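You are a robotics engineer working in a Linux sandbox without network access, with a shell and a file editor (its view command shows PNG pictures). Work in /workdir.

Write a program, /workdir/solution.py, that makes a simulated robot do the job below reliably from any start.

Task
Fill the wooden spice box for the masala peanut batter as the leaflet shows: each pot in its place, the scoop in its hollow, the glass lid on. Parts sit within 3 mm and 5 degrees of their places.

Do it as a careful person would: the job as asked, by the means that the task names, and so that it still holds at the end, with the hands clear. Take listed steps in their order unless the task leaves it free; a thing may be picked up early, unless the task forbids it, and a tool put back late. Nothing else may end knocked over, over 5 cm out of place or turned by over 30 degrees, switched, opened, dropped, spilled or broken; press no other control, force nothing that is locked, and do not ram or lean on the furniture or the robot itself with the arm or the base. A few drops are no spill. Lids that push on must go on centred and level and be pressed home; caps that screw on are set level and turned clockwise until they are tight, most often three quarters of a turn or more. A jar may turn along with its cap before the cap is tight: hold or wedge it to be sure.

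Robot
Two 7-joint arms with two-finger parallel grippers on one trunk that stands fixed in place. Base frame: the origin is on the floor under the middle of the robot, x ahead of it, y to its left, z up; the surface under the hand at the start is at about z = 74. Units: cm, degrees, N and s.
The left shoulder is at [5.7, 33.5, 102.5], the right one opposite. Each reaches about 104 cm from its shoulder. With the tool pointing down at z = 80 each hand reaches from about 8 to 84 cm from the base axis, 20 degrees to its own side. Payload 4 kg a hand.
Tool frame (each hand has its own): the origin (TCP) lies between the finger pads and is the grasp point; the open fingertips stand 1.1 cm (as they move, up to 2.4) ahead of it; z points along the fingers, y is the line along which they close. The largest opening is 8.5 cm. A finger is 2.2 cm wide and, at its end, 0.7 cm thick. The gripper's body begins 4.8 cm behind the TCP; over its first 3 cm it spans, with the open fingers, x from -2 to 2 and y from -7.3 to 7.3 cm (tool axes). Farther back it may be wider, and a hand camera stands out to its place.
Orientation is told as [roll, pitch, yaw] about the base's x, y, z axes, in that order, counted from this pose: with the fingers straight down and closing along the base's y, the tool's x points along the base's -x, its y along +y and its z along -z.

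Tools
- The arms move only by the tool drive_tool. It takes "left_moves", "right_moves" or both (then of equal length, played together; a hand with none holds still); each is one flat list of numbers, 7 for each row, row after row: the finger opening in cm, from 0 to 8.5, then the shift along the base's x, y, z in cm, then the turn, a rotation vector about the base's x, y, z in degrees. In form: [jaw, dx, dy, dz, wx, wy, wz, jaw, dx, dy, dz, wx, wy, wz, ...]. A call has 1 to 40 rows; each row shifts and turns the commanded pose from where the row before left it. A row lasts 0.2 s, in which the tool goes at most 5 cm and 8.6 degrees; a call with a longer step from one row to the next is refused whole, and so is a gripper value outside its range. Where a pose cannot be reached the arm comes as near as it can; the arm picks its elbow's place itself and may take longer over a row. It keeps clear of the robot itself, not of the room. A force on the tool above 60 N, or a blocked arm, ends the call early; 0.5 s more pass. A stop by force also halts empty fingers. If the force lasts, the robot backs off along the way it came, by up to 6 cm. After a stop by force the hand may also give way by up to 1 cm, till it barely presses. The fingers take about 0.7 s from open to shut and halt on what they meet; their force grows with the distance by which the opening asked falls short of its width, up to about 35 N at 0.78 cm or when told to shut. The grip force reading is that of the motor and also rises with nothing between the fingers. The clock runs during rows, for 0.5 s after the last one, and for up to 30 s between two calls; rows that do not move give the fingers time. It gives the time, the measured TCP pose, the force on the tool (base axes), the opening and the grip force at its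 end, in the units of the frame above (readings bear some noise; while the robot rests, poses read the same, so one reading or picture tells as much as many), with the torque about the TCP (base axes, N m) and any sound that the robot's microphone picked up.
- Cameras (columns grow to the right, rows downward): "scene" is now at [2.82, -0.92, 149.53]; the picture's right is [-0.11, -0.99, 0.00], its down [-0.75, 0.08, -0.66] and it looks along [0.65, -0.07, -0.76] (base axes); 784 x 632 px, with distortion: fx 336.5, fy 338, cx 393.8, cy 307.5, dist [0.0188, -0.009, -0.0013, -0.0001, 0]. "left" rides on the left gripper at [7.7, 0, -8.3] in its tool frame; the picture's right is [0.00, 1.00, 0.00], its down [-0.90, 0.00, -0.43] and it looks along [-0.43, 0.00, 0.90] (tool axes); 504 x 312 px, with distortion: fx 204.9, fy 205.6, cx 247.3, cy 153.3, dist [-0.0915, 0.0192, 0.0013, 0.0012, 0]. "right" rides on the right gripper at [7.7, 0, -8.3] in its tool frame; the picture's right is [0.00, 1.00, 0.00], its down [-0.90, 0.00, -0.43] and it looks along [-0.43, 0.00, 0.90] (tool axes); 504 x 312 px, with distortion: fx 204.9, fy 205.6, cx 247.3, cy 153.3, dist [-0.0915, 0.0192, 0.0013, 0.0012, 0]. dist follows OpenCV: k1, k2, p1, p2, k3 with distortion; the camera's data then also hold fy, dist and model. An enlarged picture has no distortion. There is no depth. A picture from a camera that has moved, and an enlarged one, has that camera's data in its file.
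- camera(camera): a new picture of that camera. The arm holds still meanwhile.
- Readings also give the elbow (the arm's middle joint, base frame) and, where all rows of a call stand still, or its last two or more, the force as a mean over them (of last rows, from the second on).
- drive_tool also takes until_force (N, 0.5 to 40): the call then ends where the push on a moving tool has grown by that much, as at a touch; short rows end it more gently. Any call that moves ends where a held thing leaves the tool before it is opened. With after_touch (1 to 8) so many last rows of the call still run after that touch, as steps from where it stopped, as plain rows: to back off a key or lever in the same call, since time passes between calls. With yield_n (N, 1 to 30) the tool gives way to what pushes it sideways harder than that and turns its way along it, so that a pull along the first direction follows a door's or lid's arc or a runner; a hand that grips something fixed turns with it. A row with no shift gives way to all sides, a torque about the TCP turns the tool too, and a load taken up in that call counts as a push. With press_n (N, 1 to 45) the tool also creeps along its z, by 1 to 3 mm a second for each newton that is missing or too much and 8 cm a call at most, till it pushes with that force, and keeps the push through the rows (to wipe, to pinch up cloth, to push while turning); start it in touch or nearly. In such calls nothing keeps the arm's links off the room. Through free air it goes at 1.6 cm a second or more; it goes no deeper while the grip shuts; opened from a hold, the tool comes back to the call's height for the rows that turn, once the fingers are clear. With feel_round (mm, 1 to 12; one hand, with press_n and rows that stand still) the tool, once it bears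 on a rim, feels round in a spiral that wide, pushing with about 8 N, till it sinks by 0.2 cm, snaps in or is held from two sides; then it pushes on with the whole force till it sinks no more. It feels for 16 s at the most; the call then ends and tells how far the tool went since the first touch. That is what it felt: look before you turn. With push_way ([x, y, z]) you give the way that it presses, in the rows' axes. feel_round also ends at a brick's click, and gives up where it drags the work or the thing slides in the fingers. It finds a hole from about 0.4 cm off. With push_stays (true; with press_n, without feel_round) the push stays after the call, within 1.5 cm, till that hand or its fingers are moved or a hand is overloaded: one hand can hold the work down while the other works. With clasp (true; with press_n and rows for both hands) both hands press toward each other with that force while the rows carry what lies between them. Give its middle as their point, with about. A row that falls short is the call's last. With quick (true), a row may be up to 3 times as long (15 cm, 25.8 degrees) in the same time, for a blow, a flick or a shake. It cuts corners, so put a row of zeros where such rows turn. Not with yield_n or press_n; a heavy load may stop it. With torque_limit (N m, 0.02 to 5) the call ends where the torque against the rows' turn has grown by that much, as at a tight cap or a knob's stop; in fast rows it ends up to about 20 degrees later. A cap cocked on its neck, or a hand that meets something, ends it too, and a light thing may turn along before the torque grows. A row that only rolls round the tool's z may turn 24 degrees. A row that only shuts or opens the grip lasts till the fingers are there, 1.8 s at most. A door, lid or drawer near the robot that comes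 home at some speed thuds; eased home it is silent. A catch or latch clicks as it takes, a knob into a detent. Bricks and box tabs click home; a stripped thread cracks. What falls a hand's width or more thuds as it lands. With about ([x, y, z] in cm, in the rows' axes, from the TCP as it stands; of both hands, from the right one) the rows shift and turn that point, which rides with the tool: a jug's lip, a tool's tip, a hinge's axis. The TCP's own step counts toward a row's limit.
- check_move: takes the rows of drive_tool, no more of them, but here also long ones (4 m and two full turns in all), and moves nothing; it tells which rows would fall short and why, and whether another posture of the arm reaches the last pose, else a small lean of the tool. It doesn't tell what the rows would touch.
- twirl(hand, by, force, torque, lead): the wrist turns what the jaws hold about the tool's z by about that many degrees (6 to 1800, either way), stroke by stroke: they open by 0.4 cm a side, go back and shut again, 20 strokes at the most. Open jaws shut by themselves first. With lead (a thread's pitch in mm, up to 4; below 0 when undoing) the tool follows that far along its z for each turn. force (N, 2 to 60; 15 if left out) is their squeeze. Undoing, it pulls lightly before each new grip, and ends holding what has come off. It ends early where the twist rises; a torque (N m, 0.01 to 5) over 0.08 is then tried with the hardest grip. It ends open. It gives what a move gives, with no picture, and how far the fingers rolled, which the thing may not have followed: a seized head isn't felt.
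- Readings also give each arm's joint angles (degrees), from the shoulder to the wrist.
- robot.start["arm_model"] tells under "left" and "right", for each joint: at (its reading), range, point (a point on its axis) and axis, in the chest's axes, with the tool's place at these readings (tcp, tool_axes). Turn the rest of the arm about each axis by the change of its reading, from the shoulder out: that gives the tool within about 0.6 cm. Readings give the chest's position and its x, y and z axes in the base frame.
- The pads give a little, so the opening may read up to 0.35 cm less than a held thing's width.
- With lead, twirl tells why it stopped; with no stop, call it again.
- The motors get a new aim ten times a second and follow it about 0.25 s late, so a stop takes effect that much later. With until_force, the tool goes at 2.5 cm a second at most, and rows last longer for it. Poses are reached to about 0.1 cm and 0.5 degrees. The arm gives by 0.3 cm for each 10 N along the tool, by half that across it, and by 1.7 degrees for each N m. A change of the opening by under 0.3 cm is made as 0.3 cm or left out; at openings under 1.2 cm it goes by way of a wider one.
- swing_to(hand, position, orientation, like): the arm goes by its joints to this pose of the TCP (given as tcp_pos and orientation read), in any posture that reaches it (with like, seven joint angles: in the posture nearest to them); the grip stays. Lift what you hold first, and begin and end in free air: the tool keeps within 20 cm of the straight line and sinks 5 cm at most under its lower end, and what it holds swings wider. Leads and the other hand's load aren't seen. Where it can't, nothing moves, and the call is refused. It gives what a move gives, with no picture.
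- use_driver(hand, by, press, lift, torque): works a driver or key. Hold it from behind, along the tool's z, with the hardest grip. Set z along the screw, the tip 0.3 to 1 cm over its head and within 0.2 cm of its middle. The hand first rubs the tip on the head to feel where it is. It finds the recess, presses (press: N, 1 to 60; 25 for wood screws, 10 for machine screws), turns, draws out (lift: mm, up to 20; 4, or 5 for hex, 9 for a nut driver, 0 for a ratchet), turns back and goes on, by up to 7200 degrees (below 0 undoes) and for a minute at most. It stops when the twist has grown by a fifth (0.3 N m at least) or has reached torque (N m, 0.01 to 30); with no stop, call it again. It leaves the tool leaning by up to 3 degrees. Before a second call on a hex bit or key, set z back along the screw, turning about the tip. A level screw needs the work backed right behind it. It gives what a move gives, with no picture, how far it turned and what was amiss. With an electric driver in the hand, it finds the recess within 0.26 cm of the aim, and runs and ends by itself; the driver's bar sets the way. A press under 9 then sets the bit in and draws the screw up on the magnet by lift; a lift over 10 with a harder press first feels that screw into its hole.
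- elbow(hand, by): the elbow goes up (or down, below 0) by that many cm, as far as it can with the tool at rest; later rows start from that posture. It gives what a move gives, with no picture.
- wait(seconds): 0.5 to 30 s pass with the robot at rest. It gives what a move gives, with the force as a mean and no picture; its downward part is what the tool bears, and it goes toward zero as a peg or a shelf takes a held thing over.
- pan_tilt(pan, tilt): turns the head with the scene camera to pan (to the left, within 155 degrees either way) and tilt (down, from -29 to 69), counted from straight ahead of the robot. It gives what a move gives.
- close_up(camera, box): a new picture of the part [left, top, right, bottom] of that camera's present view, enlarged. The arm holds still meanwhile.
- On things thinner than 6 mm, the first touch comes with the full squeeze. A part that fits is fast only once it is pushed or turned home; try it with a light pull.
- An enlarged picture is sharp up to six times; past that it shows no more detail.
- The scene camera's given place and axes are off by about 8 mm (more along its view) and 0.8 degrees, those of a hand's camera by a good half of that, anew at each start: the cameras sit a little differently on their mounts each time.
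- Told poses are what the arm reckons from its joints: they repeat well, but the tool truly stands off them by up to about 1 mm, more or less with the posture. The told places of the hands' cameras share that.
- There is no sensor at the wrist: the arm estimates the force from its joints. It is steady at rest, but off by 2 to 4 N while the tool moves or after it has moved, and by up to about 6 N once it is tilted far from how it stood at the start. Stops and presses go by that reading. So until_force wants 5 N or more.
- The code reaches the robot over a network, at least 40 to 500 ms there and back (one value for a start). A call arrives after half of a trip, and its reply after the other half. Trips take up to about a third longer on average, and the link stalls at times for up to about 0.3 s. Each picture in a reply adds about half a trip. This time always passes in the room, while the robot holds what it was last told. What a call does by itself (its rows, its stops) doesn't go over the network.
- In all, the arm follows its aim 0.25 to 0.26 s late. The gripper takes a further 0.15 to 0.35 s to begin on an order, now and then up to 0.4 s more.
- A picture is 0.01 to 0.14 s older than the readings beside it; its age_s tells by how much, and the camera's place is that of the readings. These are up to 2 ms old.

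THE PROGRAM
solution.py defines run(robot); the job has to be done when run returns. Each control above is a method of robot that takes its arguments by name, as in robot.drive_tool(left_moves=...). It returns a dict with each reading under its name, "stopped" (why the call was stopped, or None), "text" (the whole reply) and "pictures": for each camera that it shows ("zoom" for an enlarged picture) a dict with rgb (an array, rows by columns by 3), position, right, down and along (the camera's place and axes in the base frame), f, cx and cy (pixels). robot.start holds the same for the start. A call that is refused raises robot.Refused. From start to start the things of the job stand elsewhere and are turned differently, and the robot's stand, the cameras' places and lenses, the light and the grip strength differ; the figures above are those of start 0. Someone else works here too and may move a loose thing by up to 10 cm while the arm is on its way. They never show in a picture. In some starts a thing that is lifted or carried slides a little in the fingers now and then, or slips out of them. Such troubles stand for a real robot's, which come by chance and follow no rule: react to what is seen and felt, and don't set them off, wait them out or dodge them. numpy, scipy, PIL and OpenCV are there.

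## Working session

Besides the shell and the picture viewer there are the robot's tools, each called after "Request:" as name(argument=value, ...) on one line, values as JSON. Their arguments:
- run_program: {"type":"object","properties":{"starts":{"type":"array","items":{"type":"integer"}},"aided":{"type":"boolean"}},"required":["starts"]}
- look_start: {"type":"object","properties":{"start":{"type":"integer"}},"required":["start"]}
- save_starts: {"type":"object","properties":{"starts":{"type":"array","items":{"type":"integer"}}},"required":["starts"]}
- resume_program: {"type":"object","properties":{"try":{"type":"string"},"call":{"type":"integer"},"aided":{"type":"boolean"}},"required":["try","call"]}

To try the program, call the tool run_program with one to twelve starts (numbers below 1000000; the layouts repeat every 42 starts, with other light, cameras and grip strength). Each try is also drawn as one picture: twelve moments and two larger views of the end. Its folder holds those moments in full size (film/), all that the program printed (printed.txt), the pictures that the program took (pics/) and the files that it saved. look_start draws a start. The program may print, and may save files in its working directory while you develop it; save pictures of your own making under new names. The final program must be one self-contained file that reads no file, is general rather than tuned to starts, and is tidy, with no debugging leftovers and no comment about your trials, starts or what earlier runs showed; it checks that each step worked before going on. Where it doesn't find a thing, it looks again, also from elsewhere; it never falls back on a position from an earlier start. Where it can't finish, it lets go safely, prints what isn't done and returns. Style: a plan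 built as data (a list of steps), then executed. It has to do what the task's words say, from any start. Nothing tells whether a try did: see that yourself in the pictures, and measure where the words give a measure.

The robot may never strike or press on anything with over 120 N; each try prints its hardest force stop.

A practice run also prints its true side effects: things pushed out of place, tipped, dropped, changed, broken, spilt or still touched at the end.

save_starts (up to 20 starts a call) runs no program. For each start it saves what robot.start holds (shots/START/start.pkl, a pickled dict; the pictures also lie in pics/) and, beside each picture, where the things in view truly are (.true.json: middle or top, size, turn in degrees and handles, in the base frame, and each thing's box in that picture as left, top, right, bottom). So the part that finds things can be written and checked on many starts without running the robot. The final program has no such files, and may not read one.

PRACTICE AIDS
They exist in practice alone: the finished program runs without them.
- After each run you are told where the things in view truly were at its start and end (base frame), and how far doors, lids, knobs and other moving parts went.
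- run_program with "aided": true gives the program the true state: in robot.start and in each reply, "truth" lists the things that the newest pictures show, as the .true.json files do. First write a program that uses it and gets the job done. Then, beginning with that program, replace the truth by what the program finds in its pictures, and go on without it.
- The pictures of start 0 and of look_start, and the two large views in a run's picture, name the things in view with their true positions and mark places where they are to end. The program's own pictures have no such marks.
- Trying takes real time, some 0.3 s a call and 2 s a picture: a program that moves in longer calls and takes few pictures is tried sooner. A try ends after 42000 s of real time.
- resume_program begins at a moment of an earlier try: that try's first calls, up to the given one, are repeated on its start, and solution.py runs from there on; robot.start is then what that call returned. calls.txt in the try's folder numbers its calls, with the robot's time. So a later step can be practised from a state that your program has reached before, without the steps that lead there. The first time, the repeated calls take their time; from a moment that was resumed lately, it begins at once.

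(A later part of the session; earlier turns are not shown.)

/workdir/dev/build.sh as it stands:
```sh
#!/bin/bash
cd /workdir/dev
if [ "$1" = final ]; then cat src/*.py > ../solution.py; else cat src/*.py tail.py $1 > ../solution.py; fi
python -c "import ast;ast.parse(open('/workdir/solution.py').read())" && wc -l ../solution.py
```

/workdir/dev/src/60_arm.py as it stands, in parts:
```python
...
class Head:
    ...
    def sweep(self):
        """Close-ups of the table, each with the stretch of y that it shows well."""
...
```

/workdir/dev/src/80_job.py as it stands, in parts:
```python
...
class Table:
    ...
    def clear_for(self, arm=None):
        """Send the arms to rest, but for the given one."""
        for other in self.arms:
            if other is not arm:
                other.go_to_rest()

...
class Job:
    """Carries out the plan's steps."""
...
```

```bash
cd /workdir && awk '/PRINT green/{exit} {print}' runs/008_start42/notes.txt | cut -c1-210 | sed -n '30,150p'
```

```text
26 PIC 14 left red reach_for
      fit red best_fit<locate<observe [71.2, 39.23, 74.4, 0.0, 0.0, 15.0] d[0.0, 0.0, 0.0, 0.0, 0.0, 0.0] 0.00 0
      fit red best_fit<locate<observe [72.96, 40.48, 74.02, -0.0, 0.0, 1.85] d[0.05, 0.26, -0.38, -0.0, 0.0, 4.35] 1.00 21
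      fit red best_fit<locate<observe [72.96, 40.48, 74.02, -0.0, 0.0, 1.85] d[0.06, -0.05, -0.38, -0.0, 0.0, -0.65] 1.00 21
      fit red best_fit<locate<observe [72.96, 40.48, 74.02, -0.0, 0.0, 1.86] d[0.11, -0.05, -0.38, -0.0, 0.0, -0.64] 1.00 21
28 drive l 27 move<reach_for 84.2 [73.01, 39.74, 86.38] [-0.3, 34.8, -88.0] w 7.23 0.1 F [1.4, 1.7, 1.7]  
29 PIC 15 left red reach_for
      fit red best_fit<locate<observe [72.98, 40.57, 73.97, -0.0, 0.0, 1.95] d[0.03, 0.08, -0.05, -0.0, 0.0, 0.09] 1.00 20
      fit red best_fit<locate<observe [72.98, 40.57, 73.97, -0.0, 0.0, 1.95] d[-0.08, -0.01, -0.05, -0.0, 0.0, -0.55] 1.00 20
      fit red best_fit<locate<observe [72.98, 40.57, 73.97, -0.0, 0.0, 1.95] d[-0.07, 0.04, -0.05, -0.0, 0.0, -0.55] 1.00 20
      fit red best_fit<locate<observe [72.98, 40.57, 73.97, -0.0, 0.0, 1.95] d[-0.07, 0.04, -0.05, -0.0, 0.0, -0.55] 1.00 20
31 drive l 2 move<reach_for 85.7 [73.04, 39.82, 86.27] [-0.3, 34.8, -88.1] w 7.23 0.0 F [2.1, 1.6, 0.6]  
32 drive l 16 feel<take 89.5 [73.05, 39.83, 79.19] [-0.3, 34.8, -88.2] w 7.23 0.0 F [1.7, 1.3, 0.9]  
33 PIC 16 left red take
      fit red best_fit<take [73.01, 40.61, 74.05, -0.0, 0.0, 91.81] d[0.04, -0.03, 0.08, -0.0, 0.0, -0.14] 1.00 20
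34 drive l 3 set_jaw<take 91.5 [73.11, 39.81, 79.29] [-0.3, 34.8, -88.1] w 4.8 21.8 F [2.0, 1.4, 1.3]  
35 drive l 8 move<take 93.7 [73.04, 39.8, 87.65] [-0.3, 34.8, -88.1] w 4.8 22.4 F [2.7, 0.9, -0.1]  
36 drive l 18 move<insert 97.9 [79.94, -2.1, 87.61] [0.5, 35.1, 180.0] w 4.8 22.1 F [1.4, 2.9, -2.6]  
37 PIC 17 left red align<insert
38 PIC 18 zoom red measure_hold<align<insert
      fit red measure_hold<align<insert [80.87, -2.28, 82.37, -0.41, -0.06, -0.31] d[0.13, -0.13, 0.09, 0.0, 0.04, -0.02] 1.00 20
      fit red measure_hold<align<insert [80.89, -2.28, 82.37, -0.43, -0.26, -0.31] d[0.14, -0.14, 0.09, -0.02, -0.16, -0.02] 1.00 20
      fit outline align<insert [72.41, -9.05, 74.03, 0.02, 0.0, 0.65] d[0.22, -0.22, -0.01, 0.02, 0.0, 0.73] 0.77 23
39 drive l 2 move<insert 99.3 [80.01, -2.03, 87.53] [-0.2, 35.2, -179.4] w 4.8 22.1 F [1.3, 1.5, -1.8]  
40 drive l 10 feel<insert 101.9 [80.0, -2.0, 83.14] [-0.2, 35.1, -179.4] w 4.8 21.9 F [2.3, 3.2, -3.0]  
41 PIC 19 left red align<insert
42 PIC 20 zoom red measure_hold<align<insert
      fit red measure_hold<align<insert [80.94, -2.17, 77.84, 0.17, -0.21, 0.76] d[0.01, -0.06, -0.05, -0.0, -0.15, 0.07] 1.00 16
      fit red measure_hold<align<insert [80.97, -2.17, 77.84, 0.15, -0.5, 0.79] d[0.03, -0.07, -0.05, -0.02, -0.44, 0.09] 1.00 16
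      fit outline align<insert [72.41, -9.07, 74.02, 0.01, 0.01, 0.75] d[-0.01, -0.03, -0.01, 0.01, 0.01, 0.09] 0.97 32
43 drive l 2 move<insert 103.3 [80.0, -2.02, 83.12] [-0.2, 35.2, -179.4] w 4.8 22.3 F [2.4, 3.2, -3.0]  
44 drive l 13 feel<insert 106.9 [79.95, -2.07, 79.89] [0.3, 35.1, -179.1] w 4.8 22.3 F [1.6, 2.7, -1.7] stopped in row 13 (left hand): the force on the tool changed by as muc 
45 drive l 3 set_jaw<release 108.5 [79.98, -2.07, 79.88] [0.3, 34.8, -179.1] w 5.52 0.0 F [0.4, 2.2, -2.8]  
46 drive l 7 rise<release 110.6 [79.99, -2.03, 86.94] [0.3, 34.8, -179.1] w 5.52 0.0 F [0.9, 2.3, -1.2]  
47 drive l 3 set_jaw 112.2 [80.0, -2.04, 86.91] [0.3, 34.8, -179.1] w 8.51 0.0 F [1.2, 2.3, -0.7]  
48 PIC 21 left red is_home
      fit outline is_home [72.43, -9.04, 74.02, 0.03, -0.01, 0.66] d[0.02, 0.03, -0.0, 0.03, -0.01, -0.08] 0.89 41
      fit red best_fit<is_home [80.9, -2.2, 74.64, -0.0, -0.0, 1.13] d[-0.05, -0.06, 0.02, -0.0, -0.0, 0.47] 1.00 20
50 drive l 8 move<reach_for 114.7 [91.0, 13.36, 86.65] [-0.4, 44.8, -175.6] w 7.23 0.1 F [1.6, 3.0, -1.2]  
51 PIC 22 left white reach_for
      fit white best_fit<locate<observe [91.83, 12.98, 74.4, 0.0, -0.0, 16.79] d[-0.21, -0.43, -0.0, 0.0, -0.0, 11.79] 0.25 5
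      fit white best_fit<locate<observe [97.41, 1.72, 74.18, -0.0, -0.0, 67.8] d[-0.25, -0.19, -0.22, -0.0, 0.0, 2.8] 0.17 3
      fit white best_fit<locate<observe [104.1, 12.2, 74.39, -0.0, 0.0, 78.36] d[-0.25, 0.04, -0.01, -0.0, 0.0, 3.36] 0.25 6
      fit white best_fit<locate<observe [103.09, 7.52, 74.4, 0.0, -0.0, 78.09] d[-0.31, 0.01, 0.0, 0.0, -0.0, -1.91] 0.33 6
      fit white best_fit<locate<observe [91.83, 12.98, 74.4, 0.0, -0.0, 16.79] d[-0.21, -0.43, -0.0, 0.0, -0.0, 11.79] 0.25 5
      fit white best_fit<locate<observe [97.41, 1.72, 74.18, -0.0, -0.0, 67.8] d[-0.25, -0.19, -0.22, -0.0, 0.0, 2.8] 0.17 3
      fit white best_fit<locate<observe [104.1, 12.2, 74.39, -0.0, 0.0, 78.36] d[-0.25, 0.04, -0.01, -0.0, 0.0, 3.36] 0.25 6
      fit white best_fit<locate<observe [103.09, 7.52, 74.4, 0.0, -0.0, 78.09] d[-0.31, 0.01, 0.0, 0.0, -0.0, -1.91] 0.33 6
      fit white best_fit<locate<observe [92.14, 12.84, 76.37, 0.0, 0.0, 17.02] d[0.09, -0.6, -0.83, 0.0, 0.0, 12.02] 0.25 5
      fit white best_fit<locate<observe [102.29, 15.32, 77.29, 0.0, -0.0, 78.46] d[-0.01, 0.26, 0.09, -0.0, -0.0, 0.96] 0.53 9
      fit white best_fit<locate<observe [96.53, 4.56, 77.02, -0.0, -0.0, 81.06] d[-0.62, -0.36, -0.18, -0.0, 0.0, -1.44] 0.29 6
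      fit white best_fit<locate<observe [101.59, 11.68, 77.2, 0.0, -0.0, 78.05] d[0.22, -0.02, 0.0, 0.0, -0.0, 8.05] 0.29 7
52 drive l 6 move<inspect 117.5 [88.88, 17.78, 96.09] [-0.2, 40.2, 169.2] w 8.51 0.1 F [1.0, 1.3, -1.4]  
53 PIC 23 left white inspect
      fit white best_fit<locate<observe [102.26, 15.32, 77.29, -0.0, -0.0, 78.48] d[-0.01, 0.03, -0.0, -0.0, -0.0, 0.02] 0.06 1
      fit white best_fit<locate<observe [99.93, 10.66, 76.35, -0.0, -0.0, 81.63] d[-0.02, -0.55, -0.94, -0.0, -0.0, -3.37] 0.41 7
      fit white best_fit<locate<observe [99.5, 8.54, 76.57, -0.0, -0.0, 81.04] d[0.04, -0.31, -0.72, -0.0, 0.0, 6.04] 0.47 8
      fit white best_fit<locate<observe [112.46, 12.7, 77.28, -0.0, 0.0, 53.07] d[-0.15, -0.02, -0.0, -0.0, 0.0, 0.57] 0.22 6
      fit white best_fit<locate<observe [102.24, 15.11, 74.4, 0.0, -0.0, 78.32] d[-0.22, 0.0, -0.0, -0.0, -0.0, -0.13] 0.04 1
      fit white best_fit<locate<observe [113.55, 12.58, 74.5, -0.0, 0.0, 53.21] d[-0.19, 0.09, 0.1, -0.0, 0.0, 0.71] 0.26 7
      fit white best_fit<locate<observe [100.51, 7.66, 74.4, -0.0, 0.0, 81.45] d[0.0, -0.12, 0.0, 0.0, 0.0, 1.45] 0.29 5
      fit white best_fit<locate<observe [100.24, 9.05, 74.88, 0.0, 0.0, 73.0] d[0.0, 0.26, 0.48, 0.0, -0.0, -2.0] 0.24 4
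      fit white best_fit<locate<observe [102.61, 15.33, 77.16, -0.0, -0.0, 90.14] d[0.07, -0.32, -0.04, -0.0, 0.0, 11.69] 0.12 2
      fit white best_fit<locate<observe [99.6, 8.74, 76.42, -0.0, -0.0, 81.7] d[0.03, -0.36, -0.78, -0.0, -0.0, 1.7] 0.47 8
      fit white best_fit<locate<observe [99.48, 7.91, 76.44, -0.0, -0.0, 81.39] d[0.14, -0.58, -0.76, -0.0, 0.0, 11.39] 0.41 7
      fit white best_fit<locate<observe [112.48, 12.69, 77.32, -0.0, 0.0, 52.77] d[-0.23, 0.09, 0.12, -0.0, 0.0, 0.27] 0.26 7
54 drive l 9 move<inspect 120.7 [82.63, 13.14, 95.32] [0.1, 45.0, -150.5] w 8.51 0.0 F [2.5, 3.1, -2.7]  
55 PIC 24 left white inspect
      fit white best_fit<locate<observe [102.49, 15.44, 77.3, 0.0, 0.0, 77.57] d[0.15, -0.17, 0.01, 0.0, -0.0, -0.88] 0.28 5
      fit white best_fit<locate<observe [102.61, 14.56, 76.95, 0.0, 0.0, 77.37] d[0.07, -0.36, -0.34, 0.0, 0.0, -0.13] 0.53 9
      fit white best_fit<locate<observe [105.65, 3.56, 77.2, -0.0, -0.0, 65.3] d[-0.1, 0.04, -0.09, -0.0, -0.0, 2.8] 0.23 6
      fit white best_fit<locate<observe [96.54, 0.19, 77.29, -0.0, 0.0, 81.89] d[-0.13, -0.08, 0.0, -0.0, 0.0, 4.39] 0.22 6
56 swing l 0 go_to_rest<clear_for<free_places 125.5 [41.97, 53.97, 103.99] [-0.1, 5.3, -154.7] w 8.51 0.1 F [1.7, 0.5, 0.1]  
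57 PIC 25 zoom white sweep<free_places<relay
58 PIC 26 zoom white sweep<free_places<relay
59 PIC 27 zoom white sweep<free_places<relay
60 PIC 28 zoom white sweep<free_places<relay
61 PIC 29 zoom white sweep<free_places<relay
63 drive l 16 move<reach_for<relay 134.7 [78.85, 23.22, 86.77] [0.1, 19.7, -147.7] w 7.23 0.0 F [1.1, 1.1, -1.1]  
64 PIC 30 left white reach_for<relay
      fit blue best_fit<locate<observe [79.6, 23.55, 74.82, -0.0, 0.0, 31.86] d[0.47, -0.1, 0.42, -0.0, 0.0, -0.64] 1.00 15
      fit blue best_fit<locate<observe [79.6, 23.55, 74.82, -0.0, 0.0, 31.86] d[0.08, 0.03, 0.42, -0.0, 0.0, -0.64] 1.00 15
      fit blue best_fit<locate<observe [78.85, 24.5, 74.4, -0.0, -0.0, 31.43] d[-0.05, 0.0, 0.0, -0.0, -0.0, -1.07] 0.27 4
      fit blue best_fit<locate<observe [80.18, 22.37, 74.4, 0.0, 0.0, 32.12] d[-0.02, -0.0, 0.0, 0.0, 0.0, 2.12] 0.27 4
      fit black best_fit<locate<observe [67.25, 27.63, 74.79, -0.0, 0.0, 29.75] d[0.21, 0.01, 0.39, -0.0, 0.0, -12.75] 0.67 8
      fit black best_fit<locate<observe [67.45, 28.17, 74.33, 0.0, -0.0, 85.94] d[-0.05, -0.86, -0.07, 0.0, -0.0, 13.44] 0.33 3
      fit black best_fit<locate<observe [62.76, 27.22, 74.4, -0.0, 0.0, 74.72] d[-0.25, -0.08, 0.0, -0.0, 0.0, -0.28] 0.20 1
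      fit black best_fit<locate<observe [70.58, 27.09, 74.59, 0.0, 0.0, -1.9] d[0.21, -0.22, 0.19, 0.0, 0.0, 3.1] 0.29 5
      fit orange best_fit<locate<observe [69.97, 19.28, 74.07, 0.0, 0.0, -0.1] d[-0.22, 0.05, -0.33, 0.0, 0.0, -0.1] 1.00 17
      fit orange best_fit<locate<observe [70.07, 19.57, 74.2, -0.0, -0.0, -1.41] d[-0.13, -0.06, -0.2, -0.0, -0.0, -1.41] 0.94 16
      fit orange best_fit<locate<observe [68.15, 18.56, 74.4, -0.0, 0.0, 90.53] d[-0.15, -0.12, 0.0, -0.0, 0.0, 8.03] 0.54 7
      fit orange best_fit<locate<observe [71.8, 19.62, 74.4, -0.0, -0.0, -1.7] d[-0.0, -0.01, 0.0, -0.0, -0.0, -1.7] 0.22 4
66 drive l 2 move<reach_for<relay 136.6 [79.17, 23.3, 87.19] [0.0, 24.5, -148.5] w 7.23 0.1 F [0.5, 1.3, -2.4]  
67 drive l 16 feel<take<relay 140.4 [79.19, 23.29, 80.06] [0.3, 24.9, -147.9] w 7.2 0.1 F [1.6, 2.9, -0.7]  
68 PIC 31 left white take<relay
      fit blue best_fit<take<relay [79.65, 23.54, 74.81, -0.0, 0.0, 31.84] d[0.04, -0.04, -0.01, -0.0, 0.0, -0.02] 1.00 15
69 drive l 3 set_jaw<take<relay 142.4 [79.19, 23.3, 80.12] [0.3, 24.9, -147.9] w 4.8 21.9 F [1.7, 2.7, -0.5]  
70 drive l 7 move<take<relay 144.4 [79.12, 23.31, 87.69] [-0.4, 24.9, -148.2] w 4.8 21.8 F [0.6, 1.9, -1.2]  
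71 drive l 12 move<set_down<relay 147.4 [78.88, 49.6, 87.69] [0.2, 25.1, -179.9] w 4.8 22.3 F [2.2, 1.3, -1.8]  
72 drive l 21 feel<set_down<relay 152.5 [79.01, 49.64, 79.28] [0.2, 25.1, -179.9] w 4.8 21.6 F [0.4, 0.8, -0.4] stopped in row 21 (left hand): the force on the tool changed by as muc 
73 drive l 3 set_jaw<release<set_down 154.1 [78.89, 49.53, 79.31] [0.2, 25.1, -179.9] w 5.52 0.1 F [1.3, 0.8, -1.3]  
74 drive l 7 rise<release<set_down 156.1 [78.95, 49.62, 86.38] [0.2, 25.1, -179.9] w 5.52 0.0 F [1.5, 1.8, -1.0]  
PRINT white: no arm can take it
75 drive l 12 move<inspect 159.2 [89.25, 17.1, 95.68] [-0.5, 40.0, 168.8] w 8.51 0.0 F [2.6, 2.4, -2.1]  
76 PIC 32 left white inspect
      fit white best_fit<locate<observe [102.63, 14.66, 76.95, -0.0, 0.0, 77.37] d[0.1, 0.0, 0.0, 0.0, 0.0, 0.0] 0.04 1
      fit white best_fit<locate<observe [99.44, 8.79, 76.49, -0.0, -0.0, 82.47] d[0.01, -0.23, -0.46, -0.0, -0.0, 2.47] 0.47 8
      fit white best_fit<locate<observe [99.48, 8.84, 76.41, -0.0, -0.0, 82.46] d[0.02, -0.23, -0.53, -0.0, -0.0, 2.46] 0.47 8
      fit white best_fit<locate<observe [112.63, 13.4, 76.95, -0.0, 0.0, 53.25] d[-0.01, 0.08, 0.01, -0.0, 0.0, -1.75] 0.26 7
      fit white best_fit<locate<observe [103.78, 14.44, 74.42, 0.0, 0.0, 78.82] d[0.14, -1.17, 0.02, 0.0, 0.0, 1.45] 0.08 2
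      fit white best_fit<locate<observe [113.26, 13.37, 74.4, -0.0, 0.0, 53.54] d[-0.19, -0.07, 0.0, -0.0, 0.0, -1.46] 0.23 6
      fit white best_fit<locate<observe [100.41, 8.06, 74.4, 0.0, -0.0, 82.26] d[-0.0, -0.0, 0.0, -0.0, -0.0, -7.74] 0.29 5
      fit white best_fit<locate<observe [100.38, 7.83, 74.4, -0.0, 0.0, 82.08] d[-0.0, -0.22, 0.0, 0.0, 0.0, -0.42] 0.29 5
      fit white best_fit<locate<observe [102.61, 14.56, 77.2, 0.0, 0.0, 77.37] d[0.0, 0.0, 0.0, 0.0, 0.0, 0.0] 0.00 0
      fit white best_fit<locate<observe [99.54, 8.92, 76.33, -0.0, -0.0, 82.39] d[0.04, -0.48, -0.87, -0.0, -0.0, 2.39] 0.47 8
      fit white best_fit<locate<observe [99.53, 9.26, 76.43, -0.0, -0.0, 82.34] d[0.0, -0.43, -0.77, -0.0, 0.0, -0.16] 0.41 7
      fit white best_fit<locate<observe [112.22, 13.43, 77.34, -0.0, 0.0, 57.04] d[-0.18, 0.11, 0.14, -0.0, 0.0, 2.04] 0.26 7
77 drive l 9 move<inspect 162.4 [82.92, 12.45, 95.03] [0.0, 44.9, -151.1] w 8.51 0.1 F [1.8, 0.9, -2.6]  
78 PIC 33 left white inspect
      fit white best_fit<locate<observe [102.99, 14.97, 76.53, -0.0, 0.0, 77.59] d[0.47, -0.28, -0.42, 0.0, 0.0, 0.22] 0.50 9
      fit white best_fit<locate<observe [102.98, 14.96, 76.53, -0.0, 0.0, 77.59] d[0.23, -0.44, -0.42, 0.0, 0.0, -2.41] 0.50 9
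```

View /workdir/runs/008_start42/film.png

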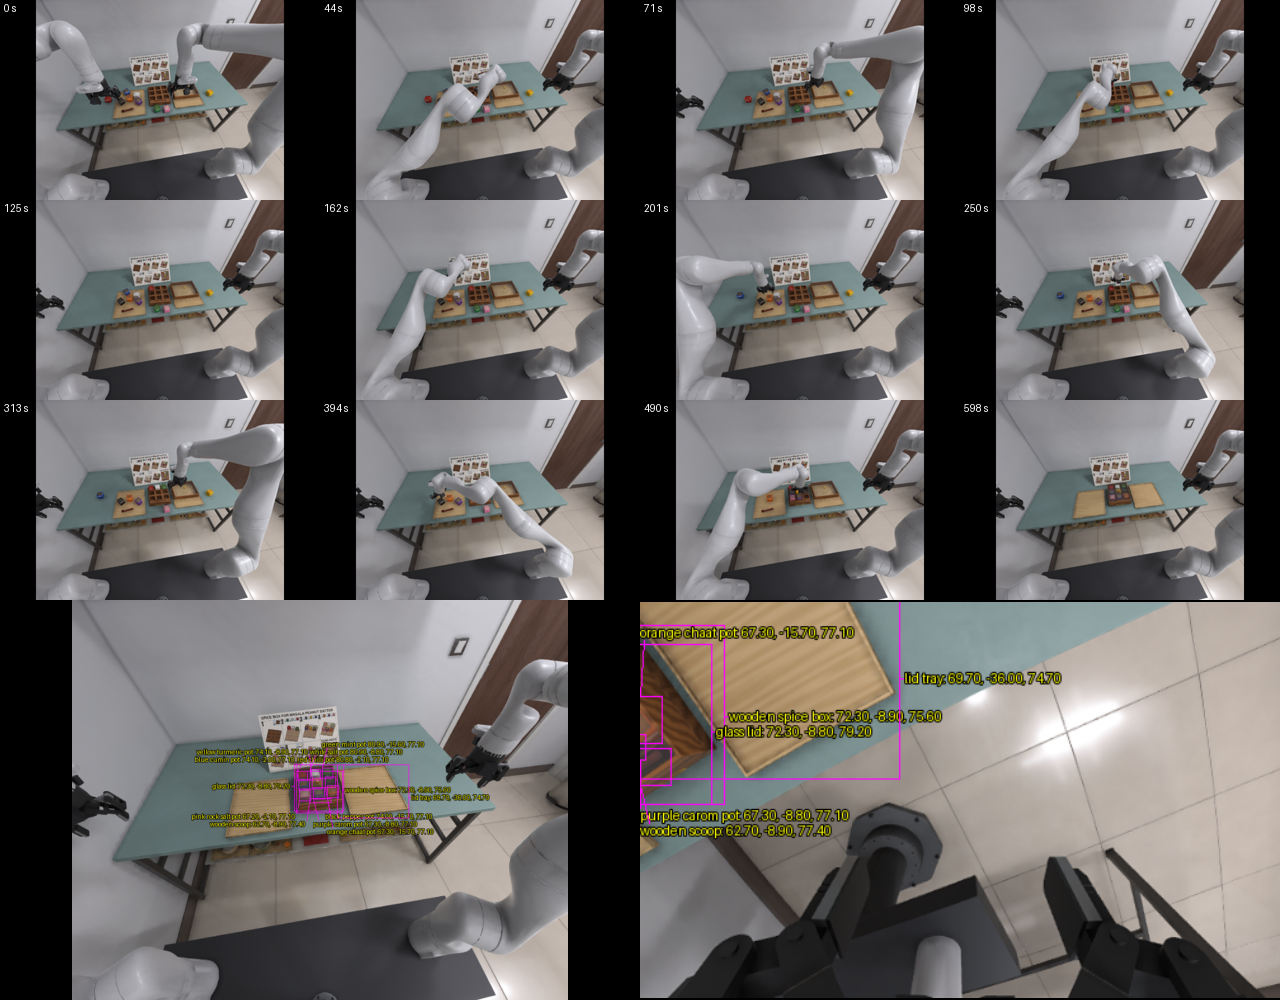

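```bash
cd /workdir/dev && cat > only_sweep.py <<'E'

def _run(robot):
    job=Job(robot); job.table.clear_for(); job.table.head.sweep()
E
./build.sh only_sweep.py; grep -n "PRINT\|press_down" ../runs/008_start44/notes.txt | cut -c1-330; grep -B3 -A3 "press_down" ../runs/008_start44/notes.txt | cut -c1-250 | head -40; grep -B12 -A12 "PRINT green" ../runs/008_start42/notes.txt | cut -c1-200
```

```text
1339 ../solution.py
103:62 drive r 5 press_down<insert 127.6 [80.41, -18.31, 80.0] [-0.1, 20.5, -178.8] w 4.8 26.4 F [1.1, -2.0, -1.7] stopped in row 5 (right hand): it sank and bears again, or is held fro ['the right tool went since the first touch: [-0.1, -0.13, -2.37]']
292:187 drive r 5 press_down<insert 308.9 [73.69, -25.24, 79.88] [-0.1, 20.4, -177.6] w 4.8 25.7 F [0.6, -1.9, -0.3] stopped in row 5 (right hand): it sank and bears again, or is held fro ['the right tool went since the first touch: [-0.3, -0.04, -2.52]']
326:210 drive r 5 press_down<insert 356.1 [66.8, -11.96, 79.76] [-0.5, 9.0, -88.3] w 4.8 26.6 F [-4.8, -2.7, 10.0]  ['the right tool went since the first touch: [-0.26, -0.09, -0.1]']
484:PRINT The spice box is filled and shut.
      fit outline align<insert [72.18, -18.43, 74.11, 0.01, 0.02, 1.48] d[-0.01, 0.03, 0.0, 0.01, 0.02, 0.04] 0.89 34
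60 drive r 2 move<insert 120.2 [80.52, -18.19, 83.56] [-0.3, 20.0, -178.7] w 4.8 25.3 F [-0.6, -1.2, -2.6]  
61 drive r 14 feel<insert 122.3 [80.53, -18.18, 82.37] [-0.2, 20.1, -178.8] w 4.8 25.9 F [-0.6, -0.8, -1.3] stopped in row 7 (right hand): the force on the tool changed by as muc 
62 drive r 5 press_down<insert 127.6 [80.41, -18.31, 80.0] [-0.1, 20.5, -178.8] w 4.8 26.4 F [1.1, -2.0, -1.7] stopped in row 5 (right hand): it sank and bears again, or is held fro ['the right tool went since the first touch: [-0.1, -0.13, -2.37]']
63 drive r 3 set_jaw<release 129.2 [80.41, -18.3, 80.0] [-0.1, 20.4, -178.8] w 5.52 0.2 F [1.5, -2.1, -1.9]  
64 drive r 7 rise<release 131.1 [80.45, -18.3, 86.98] [-0.1, 20.5, -178.8] w 5.52 0.1 F [1.4, -1.4, -1.5]  
65 drive r 3 set_jaw 132.9 [80.45, -18.31, 86.97] [-0.1, 20.5, -178.8] w 8.53 0.0 F [1.4, -1.3, -1.5]  
--
      fit outline align<insert [72.2, -18.42, 74.07, -0.01, 0.07, 1.34] d[0.04, 0.03, 0.03, -0.01, 0.07, -0.05] 0.81 68
185 drive r 2 move<insert 303.3 [74.04, -25.2, 83.66] [-0.1, 19.6, -178.6] w 4.8 26.3 F [0.5, -1.5, -1.5]  
186 drive r 13 feel<insert 305.5 [73.97, -25.21, 82.35] [-0.2, 19.7, -178.6] w 4.8 25.9 F [0.3, -1.6, -1.2] stopped in row 8 (right hand): the force on the tool changed by as muc 
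187 drive r 5 press_down<insert 308.9 [73.69, -25.24, 79.88] [-0.1, 20.4, -177.6] w 4.8 25.7 F [0.6, -1.9, -0.3] stopped in row 5 (right hand): it sank and bears again, or is held fro ['the right tool went since the first touch: [-0.3, -0.04, -2.52]'
188 drive r 3 set_jaw<release 310.5 [73.69, -25.24, 79.88] [-0.2, 20.4, -177.6] w 5.52 0.1 F [1.0, -1.7, -0.6]  
189 drive r 7 rise<release 312.4 [73.73, -25.27, 86.86] [-0.2, 20.4, -177.6] w 5.52 0.0 F [0.5, -0.9, -2.4]  
190 drive r 3 set_jaw 314.0 [73.73, -25.27, 86.85] [-0.2, 20.4, -177.6] w 8.53 0.1 F [0.4, -0.9, -2.5]  
--
      fit outline align<insert [72.25, -18.38, 74.07, -0.03, 0.05, 1.25] d[0.01, 0.04, 0.05, -0.03, 0.05, -0.09] 0.68 42
208 drive r 2 move<insert 335.7 [67.1, -11.82, 83.09] [-0.1, 8.9, -88.8] w 4.8 26.3 F [-0.2, -0.9, -1.7]  
209 drive r 13 feel<insert 337.5 [67.08, -11.76, 82.12] [-0.2, 8.9, -88.8] w 4.8 25.9 F [-1.3, -1.9, -0.5] stopped in row 6 (right hand): the force on the tool changed by as muc 
210 drive r 5 press_down<insert 356.1 [66.8, -11.96, 79.76] [-0.5, 9.0, -88.3] w 4.8 26.6 F [-4.8, -2.7, 10.0]  ['the right tool went since the first touch: [-0.26, -0.09, -0.1]']
211 drive r 3 set_jaw<release 358.1 [66.8, -11.96, 79.76] [-0.5, 9.0, -88.2] w 5.52 0.1 F [0.0, -0.4, 0.2]  
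212 drive r 7 rise<release 360.1 [66.82, -11.9, 86.15] [-0.4, 9.0, -88.2] w 5.52 0.1 F [-1.2, -2.1, -0.7]  
213 drive r 3 set_jaw 361.6 [66.82, -11.91, 86.14] [-0.4, 9.0, -88.2] w 8.53 0.0 F [-1.3, -2.0, -0.7]  
      fit green best_fit<locate<observe [54.43, -4.7, 74.27, -0.0, 0.0, 17.69] d[-0.06, 0.19, -0.13, 0.0, 0.0, 0.19] 1.00 15
      fit green best_fit<locate<observe [54.43, -4.7, 74.27, -0.0, 0.0, 17.69] d[-0.06, 0.03, -0.13, 0.0, 0.0, 0.19] 1.00 15
      fit green best_fit<locate<observe [54.43, -4.7, 74.27, -0.0, 0.0, 17.68] d[-0.04, 0.08, -0.13, 0.0, 0.0, 0.18] 1.00 15
      fit green best_fit<locate<observe [54.43, -4.71, 74.27, -0.0, 0.0, 17.7] d[-0.14, 0.11, -0.13, -0.0, 0.0, 0.2] 1.00 15
      fit pink best_fit<locate<observe [52.78, -13.42, 74.14, -0.0, 0.0, 6.0] d[-0.42, 0.01, -0.26, -0.0, 0.0, -1.5] 1.00 23
      fit pink best_fit<locate<observe [52.78, -13.41, 74.15, -0.0, 0.0, 6.04] d[-0.02, -0.09, -0.25, -0.0, 0.0, -1.46] 0.96 22
      fit pink best_fit<locate<observe [52.78, -13.41, 74.15, -0.0, 0.0, 6.04] d[0.03, 0.31, -0.25, -0.0, 0.0, -1.46] 1.00 23
      fit pink best_fit<locate<observe [52.78, -13.41, 74.15, -0.0, 0.0, 6.04] d[-0.09, -0.58, -0.25, -0.0, 0.0, -1.46] 0.96 22
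147 drive r 2 move<reach_for 271.0 [54.6, -5.08, 86.56] [-0.1, 20.1, -72.3] w 7.2 0.1 F [0.1, -1.5, 0.7]  
148 drive r 16 feel<take 274.8 [54.57, -5.09, 79.51] [-0.1, 20.1, -72.4] w 7.2 0.0 F [0.2, 0.1, 2.7]  
149 PIC 59 right green take
      fit green best_fit<take [54.43, -4.7, 74.27, 0.0, 0.0, 107.69] d[-0.0, 0.0, 0.0, 0.0, 0.0, 0.0] 0.00 0
PRINT green: it is not between the fingers
150 drive r 3 set_jaw<let_go 276.1 [54.57, -5.1, 79.56] [0.0, 20.1, -72.3] w 7.2 0.1 F [0.2, 0.1, 2.7]  
151 drive r 7 rise<let_go 278.2 [54.58, -5.06, 86.98] [0.0, 20.1, -72.3] w 7.23 0.1 F [-0.9, -2.0, 0.6]  
153 drive r 2 move<reach_for 279.4 [54.56, -5.09, 86.54] [-0.1, 20.1, -72.3] w 7.2 0.1 F [-2.0, -0.7, 0.5]  
154 PIC 60 right green reach_for
      fit green best_fit<locate<observe [54.43, -4.7, 74.27, 0.0, 0.0, 17.69] d[0.0, 0.0, 0.0, 0.0, 0.0, -0.0] 0.00 0
      fit green best_fit<locate<observe [53.58, 0.74, 74.15, -0.0, 0.0, 16.43] d[-0.05, 0.01, -0.12, -0.0, 0.0, 1.43] 1.00 20
      fit green best_fit<locate<observe [53.58, 0.74, 74.15, -0.0, 0.0, 16.43] d[0.04, -0.02, -0.12, -0.0, 0.0, -1.07] 1.00 20
      fit green best_fit<locate<observe [53.58, 0.74, 74.15, -0.0, 0.0, 16.48] d[0.01, -0.11, -0.12, -0.0, 0.0, 1.48] 1.00 20
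156 drive r 5 move<reach_for 281.5 [53.74, 0.29, 86.48] [-0.3, 24.7, -73.8] w 7.2 0.0 F [0.2, -2.4, 2.2]  
157 PIC 61 right green reach_for
      fit green best_fit<locate<observe [53.55, 0.77, 74.27, -0.0, 0.0, 16.27] d[-0.02, 0.04, 0.12, -0.0, 0.0, -0.16] 1.00 15
      fit green best_fit<locate<observe [53.55, 0.77, 74.26, -0.0, 0.0, 16.26] d[0.03, 0.02, 0.12, -0.0, 0.0, 1.26] 1.00 15
```

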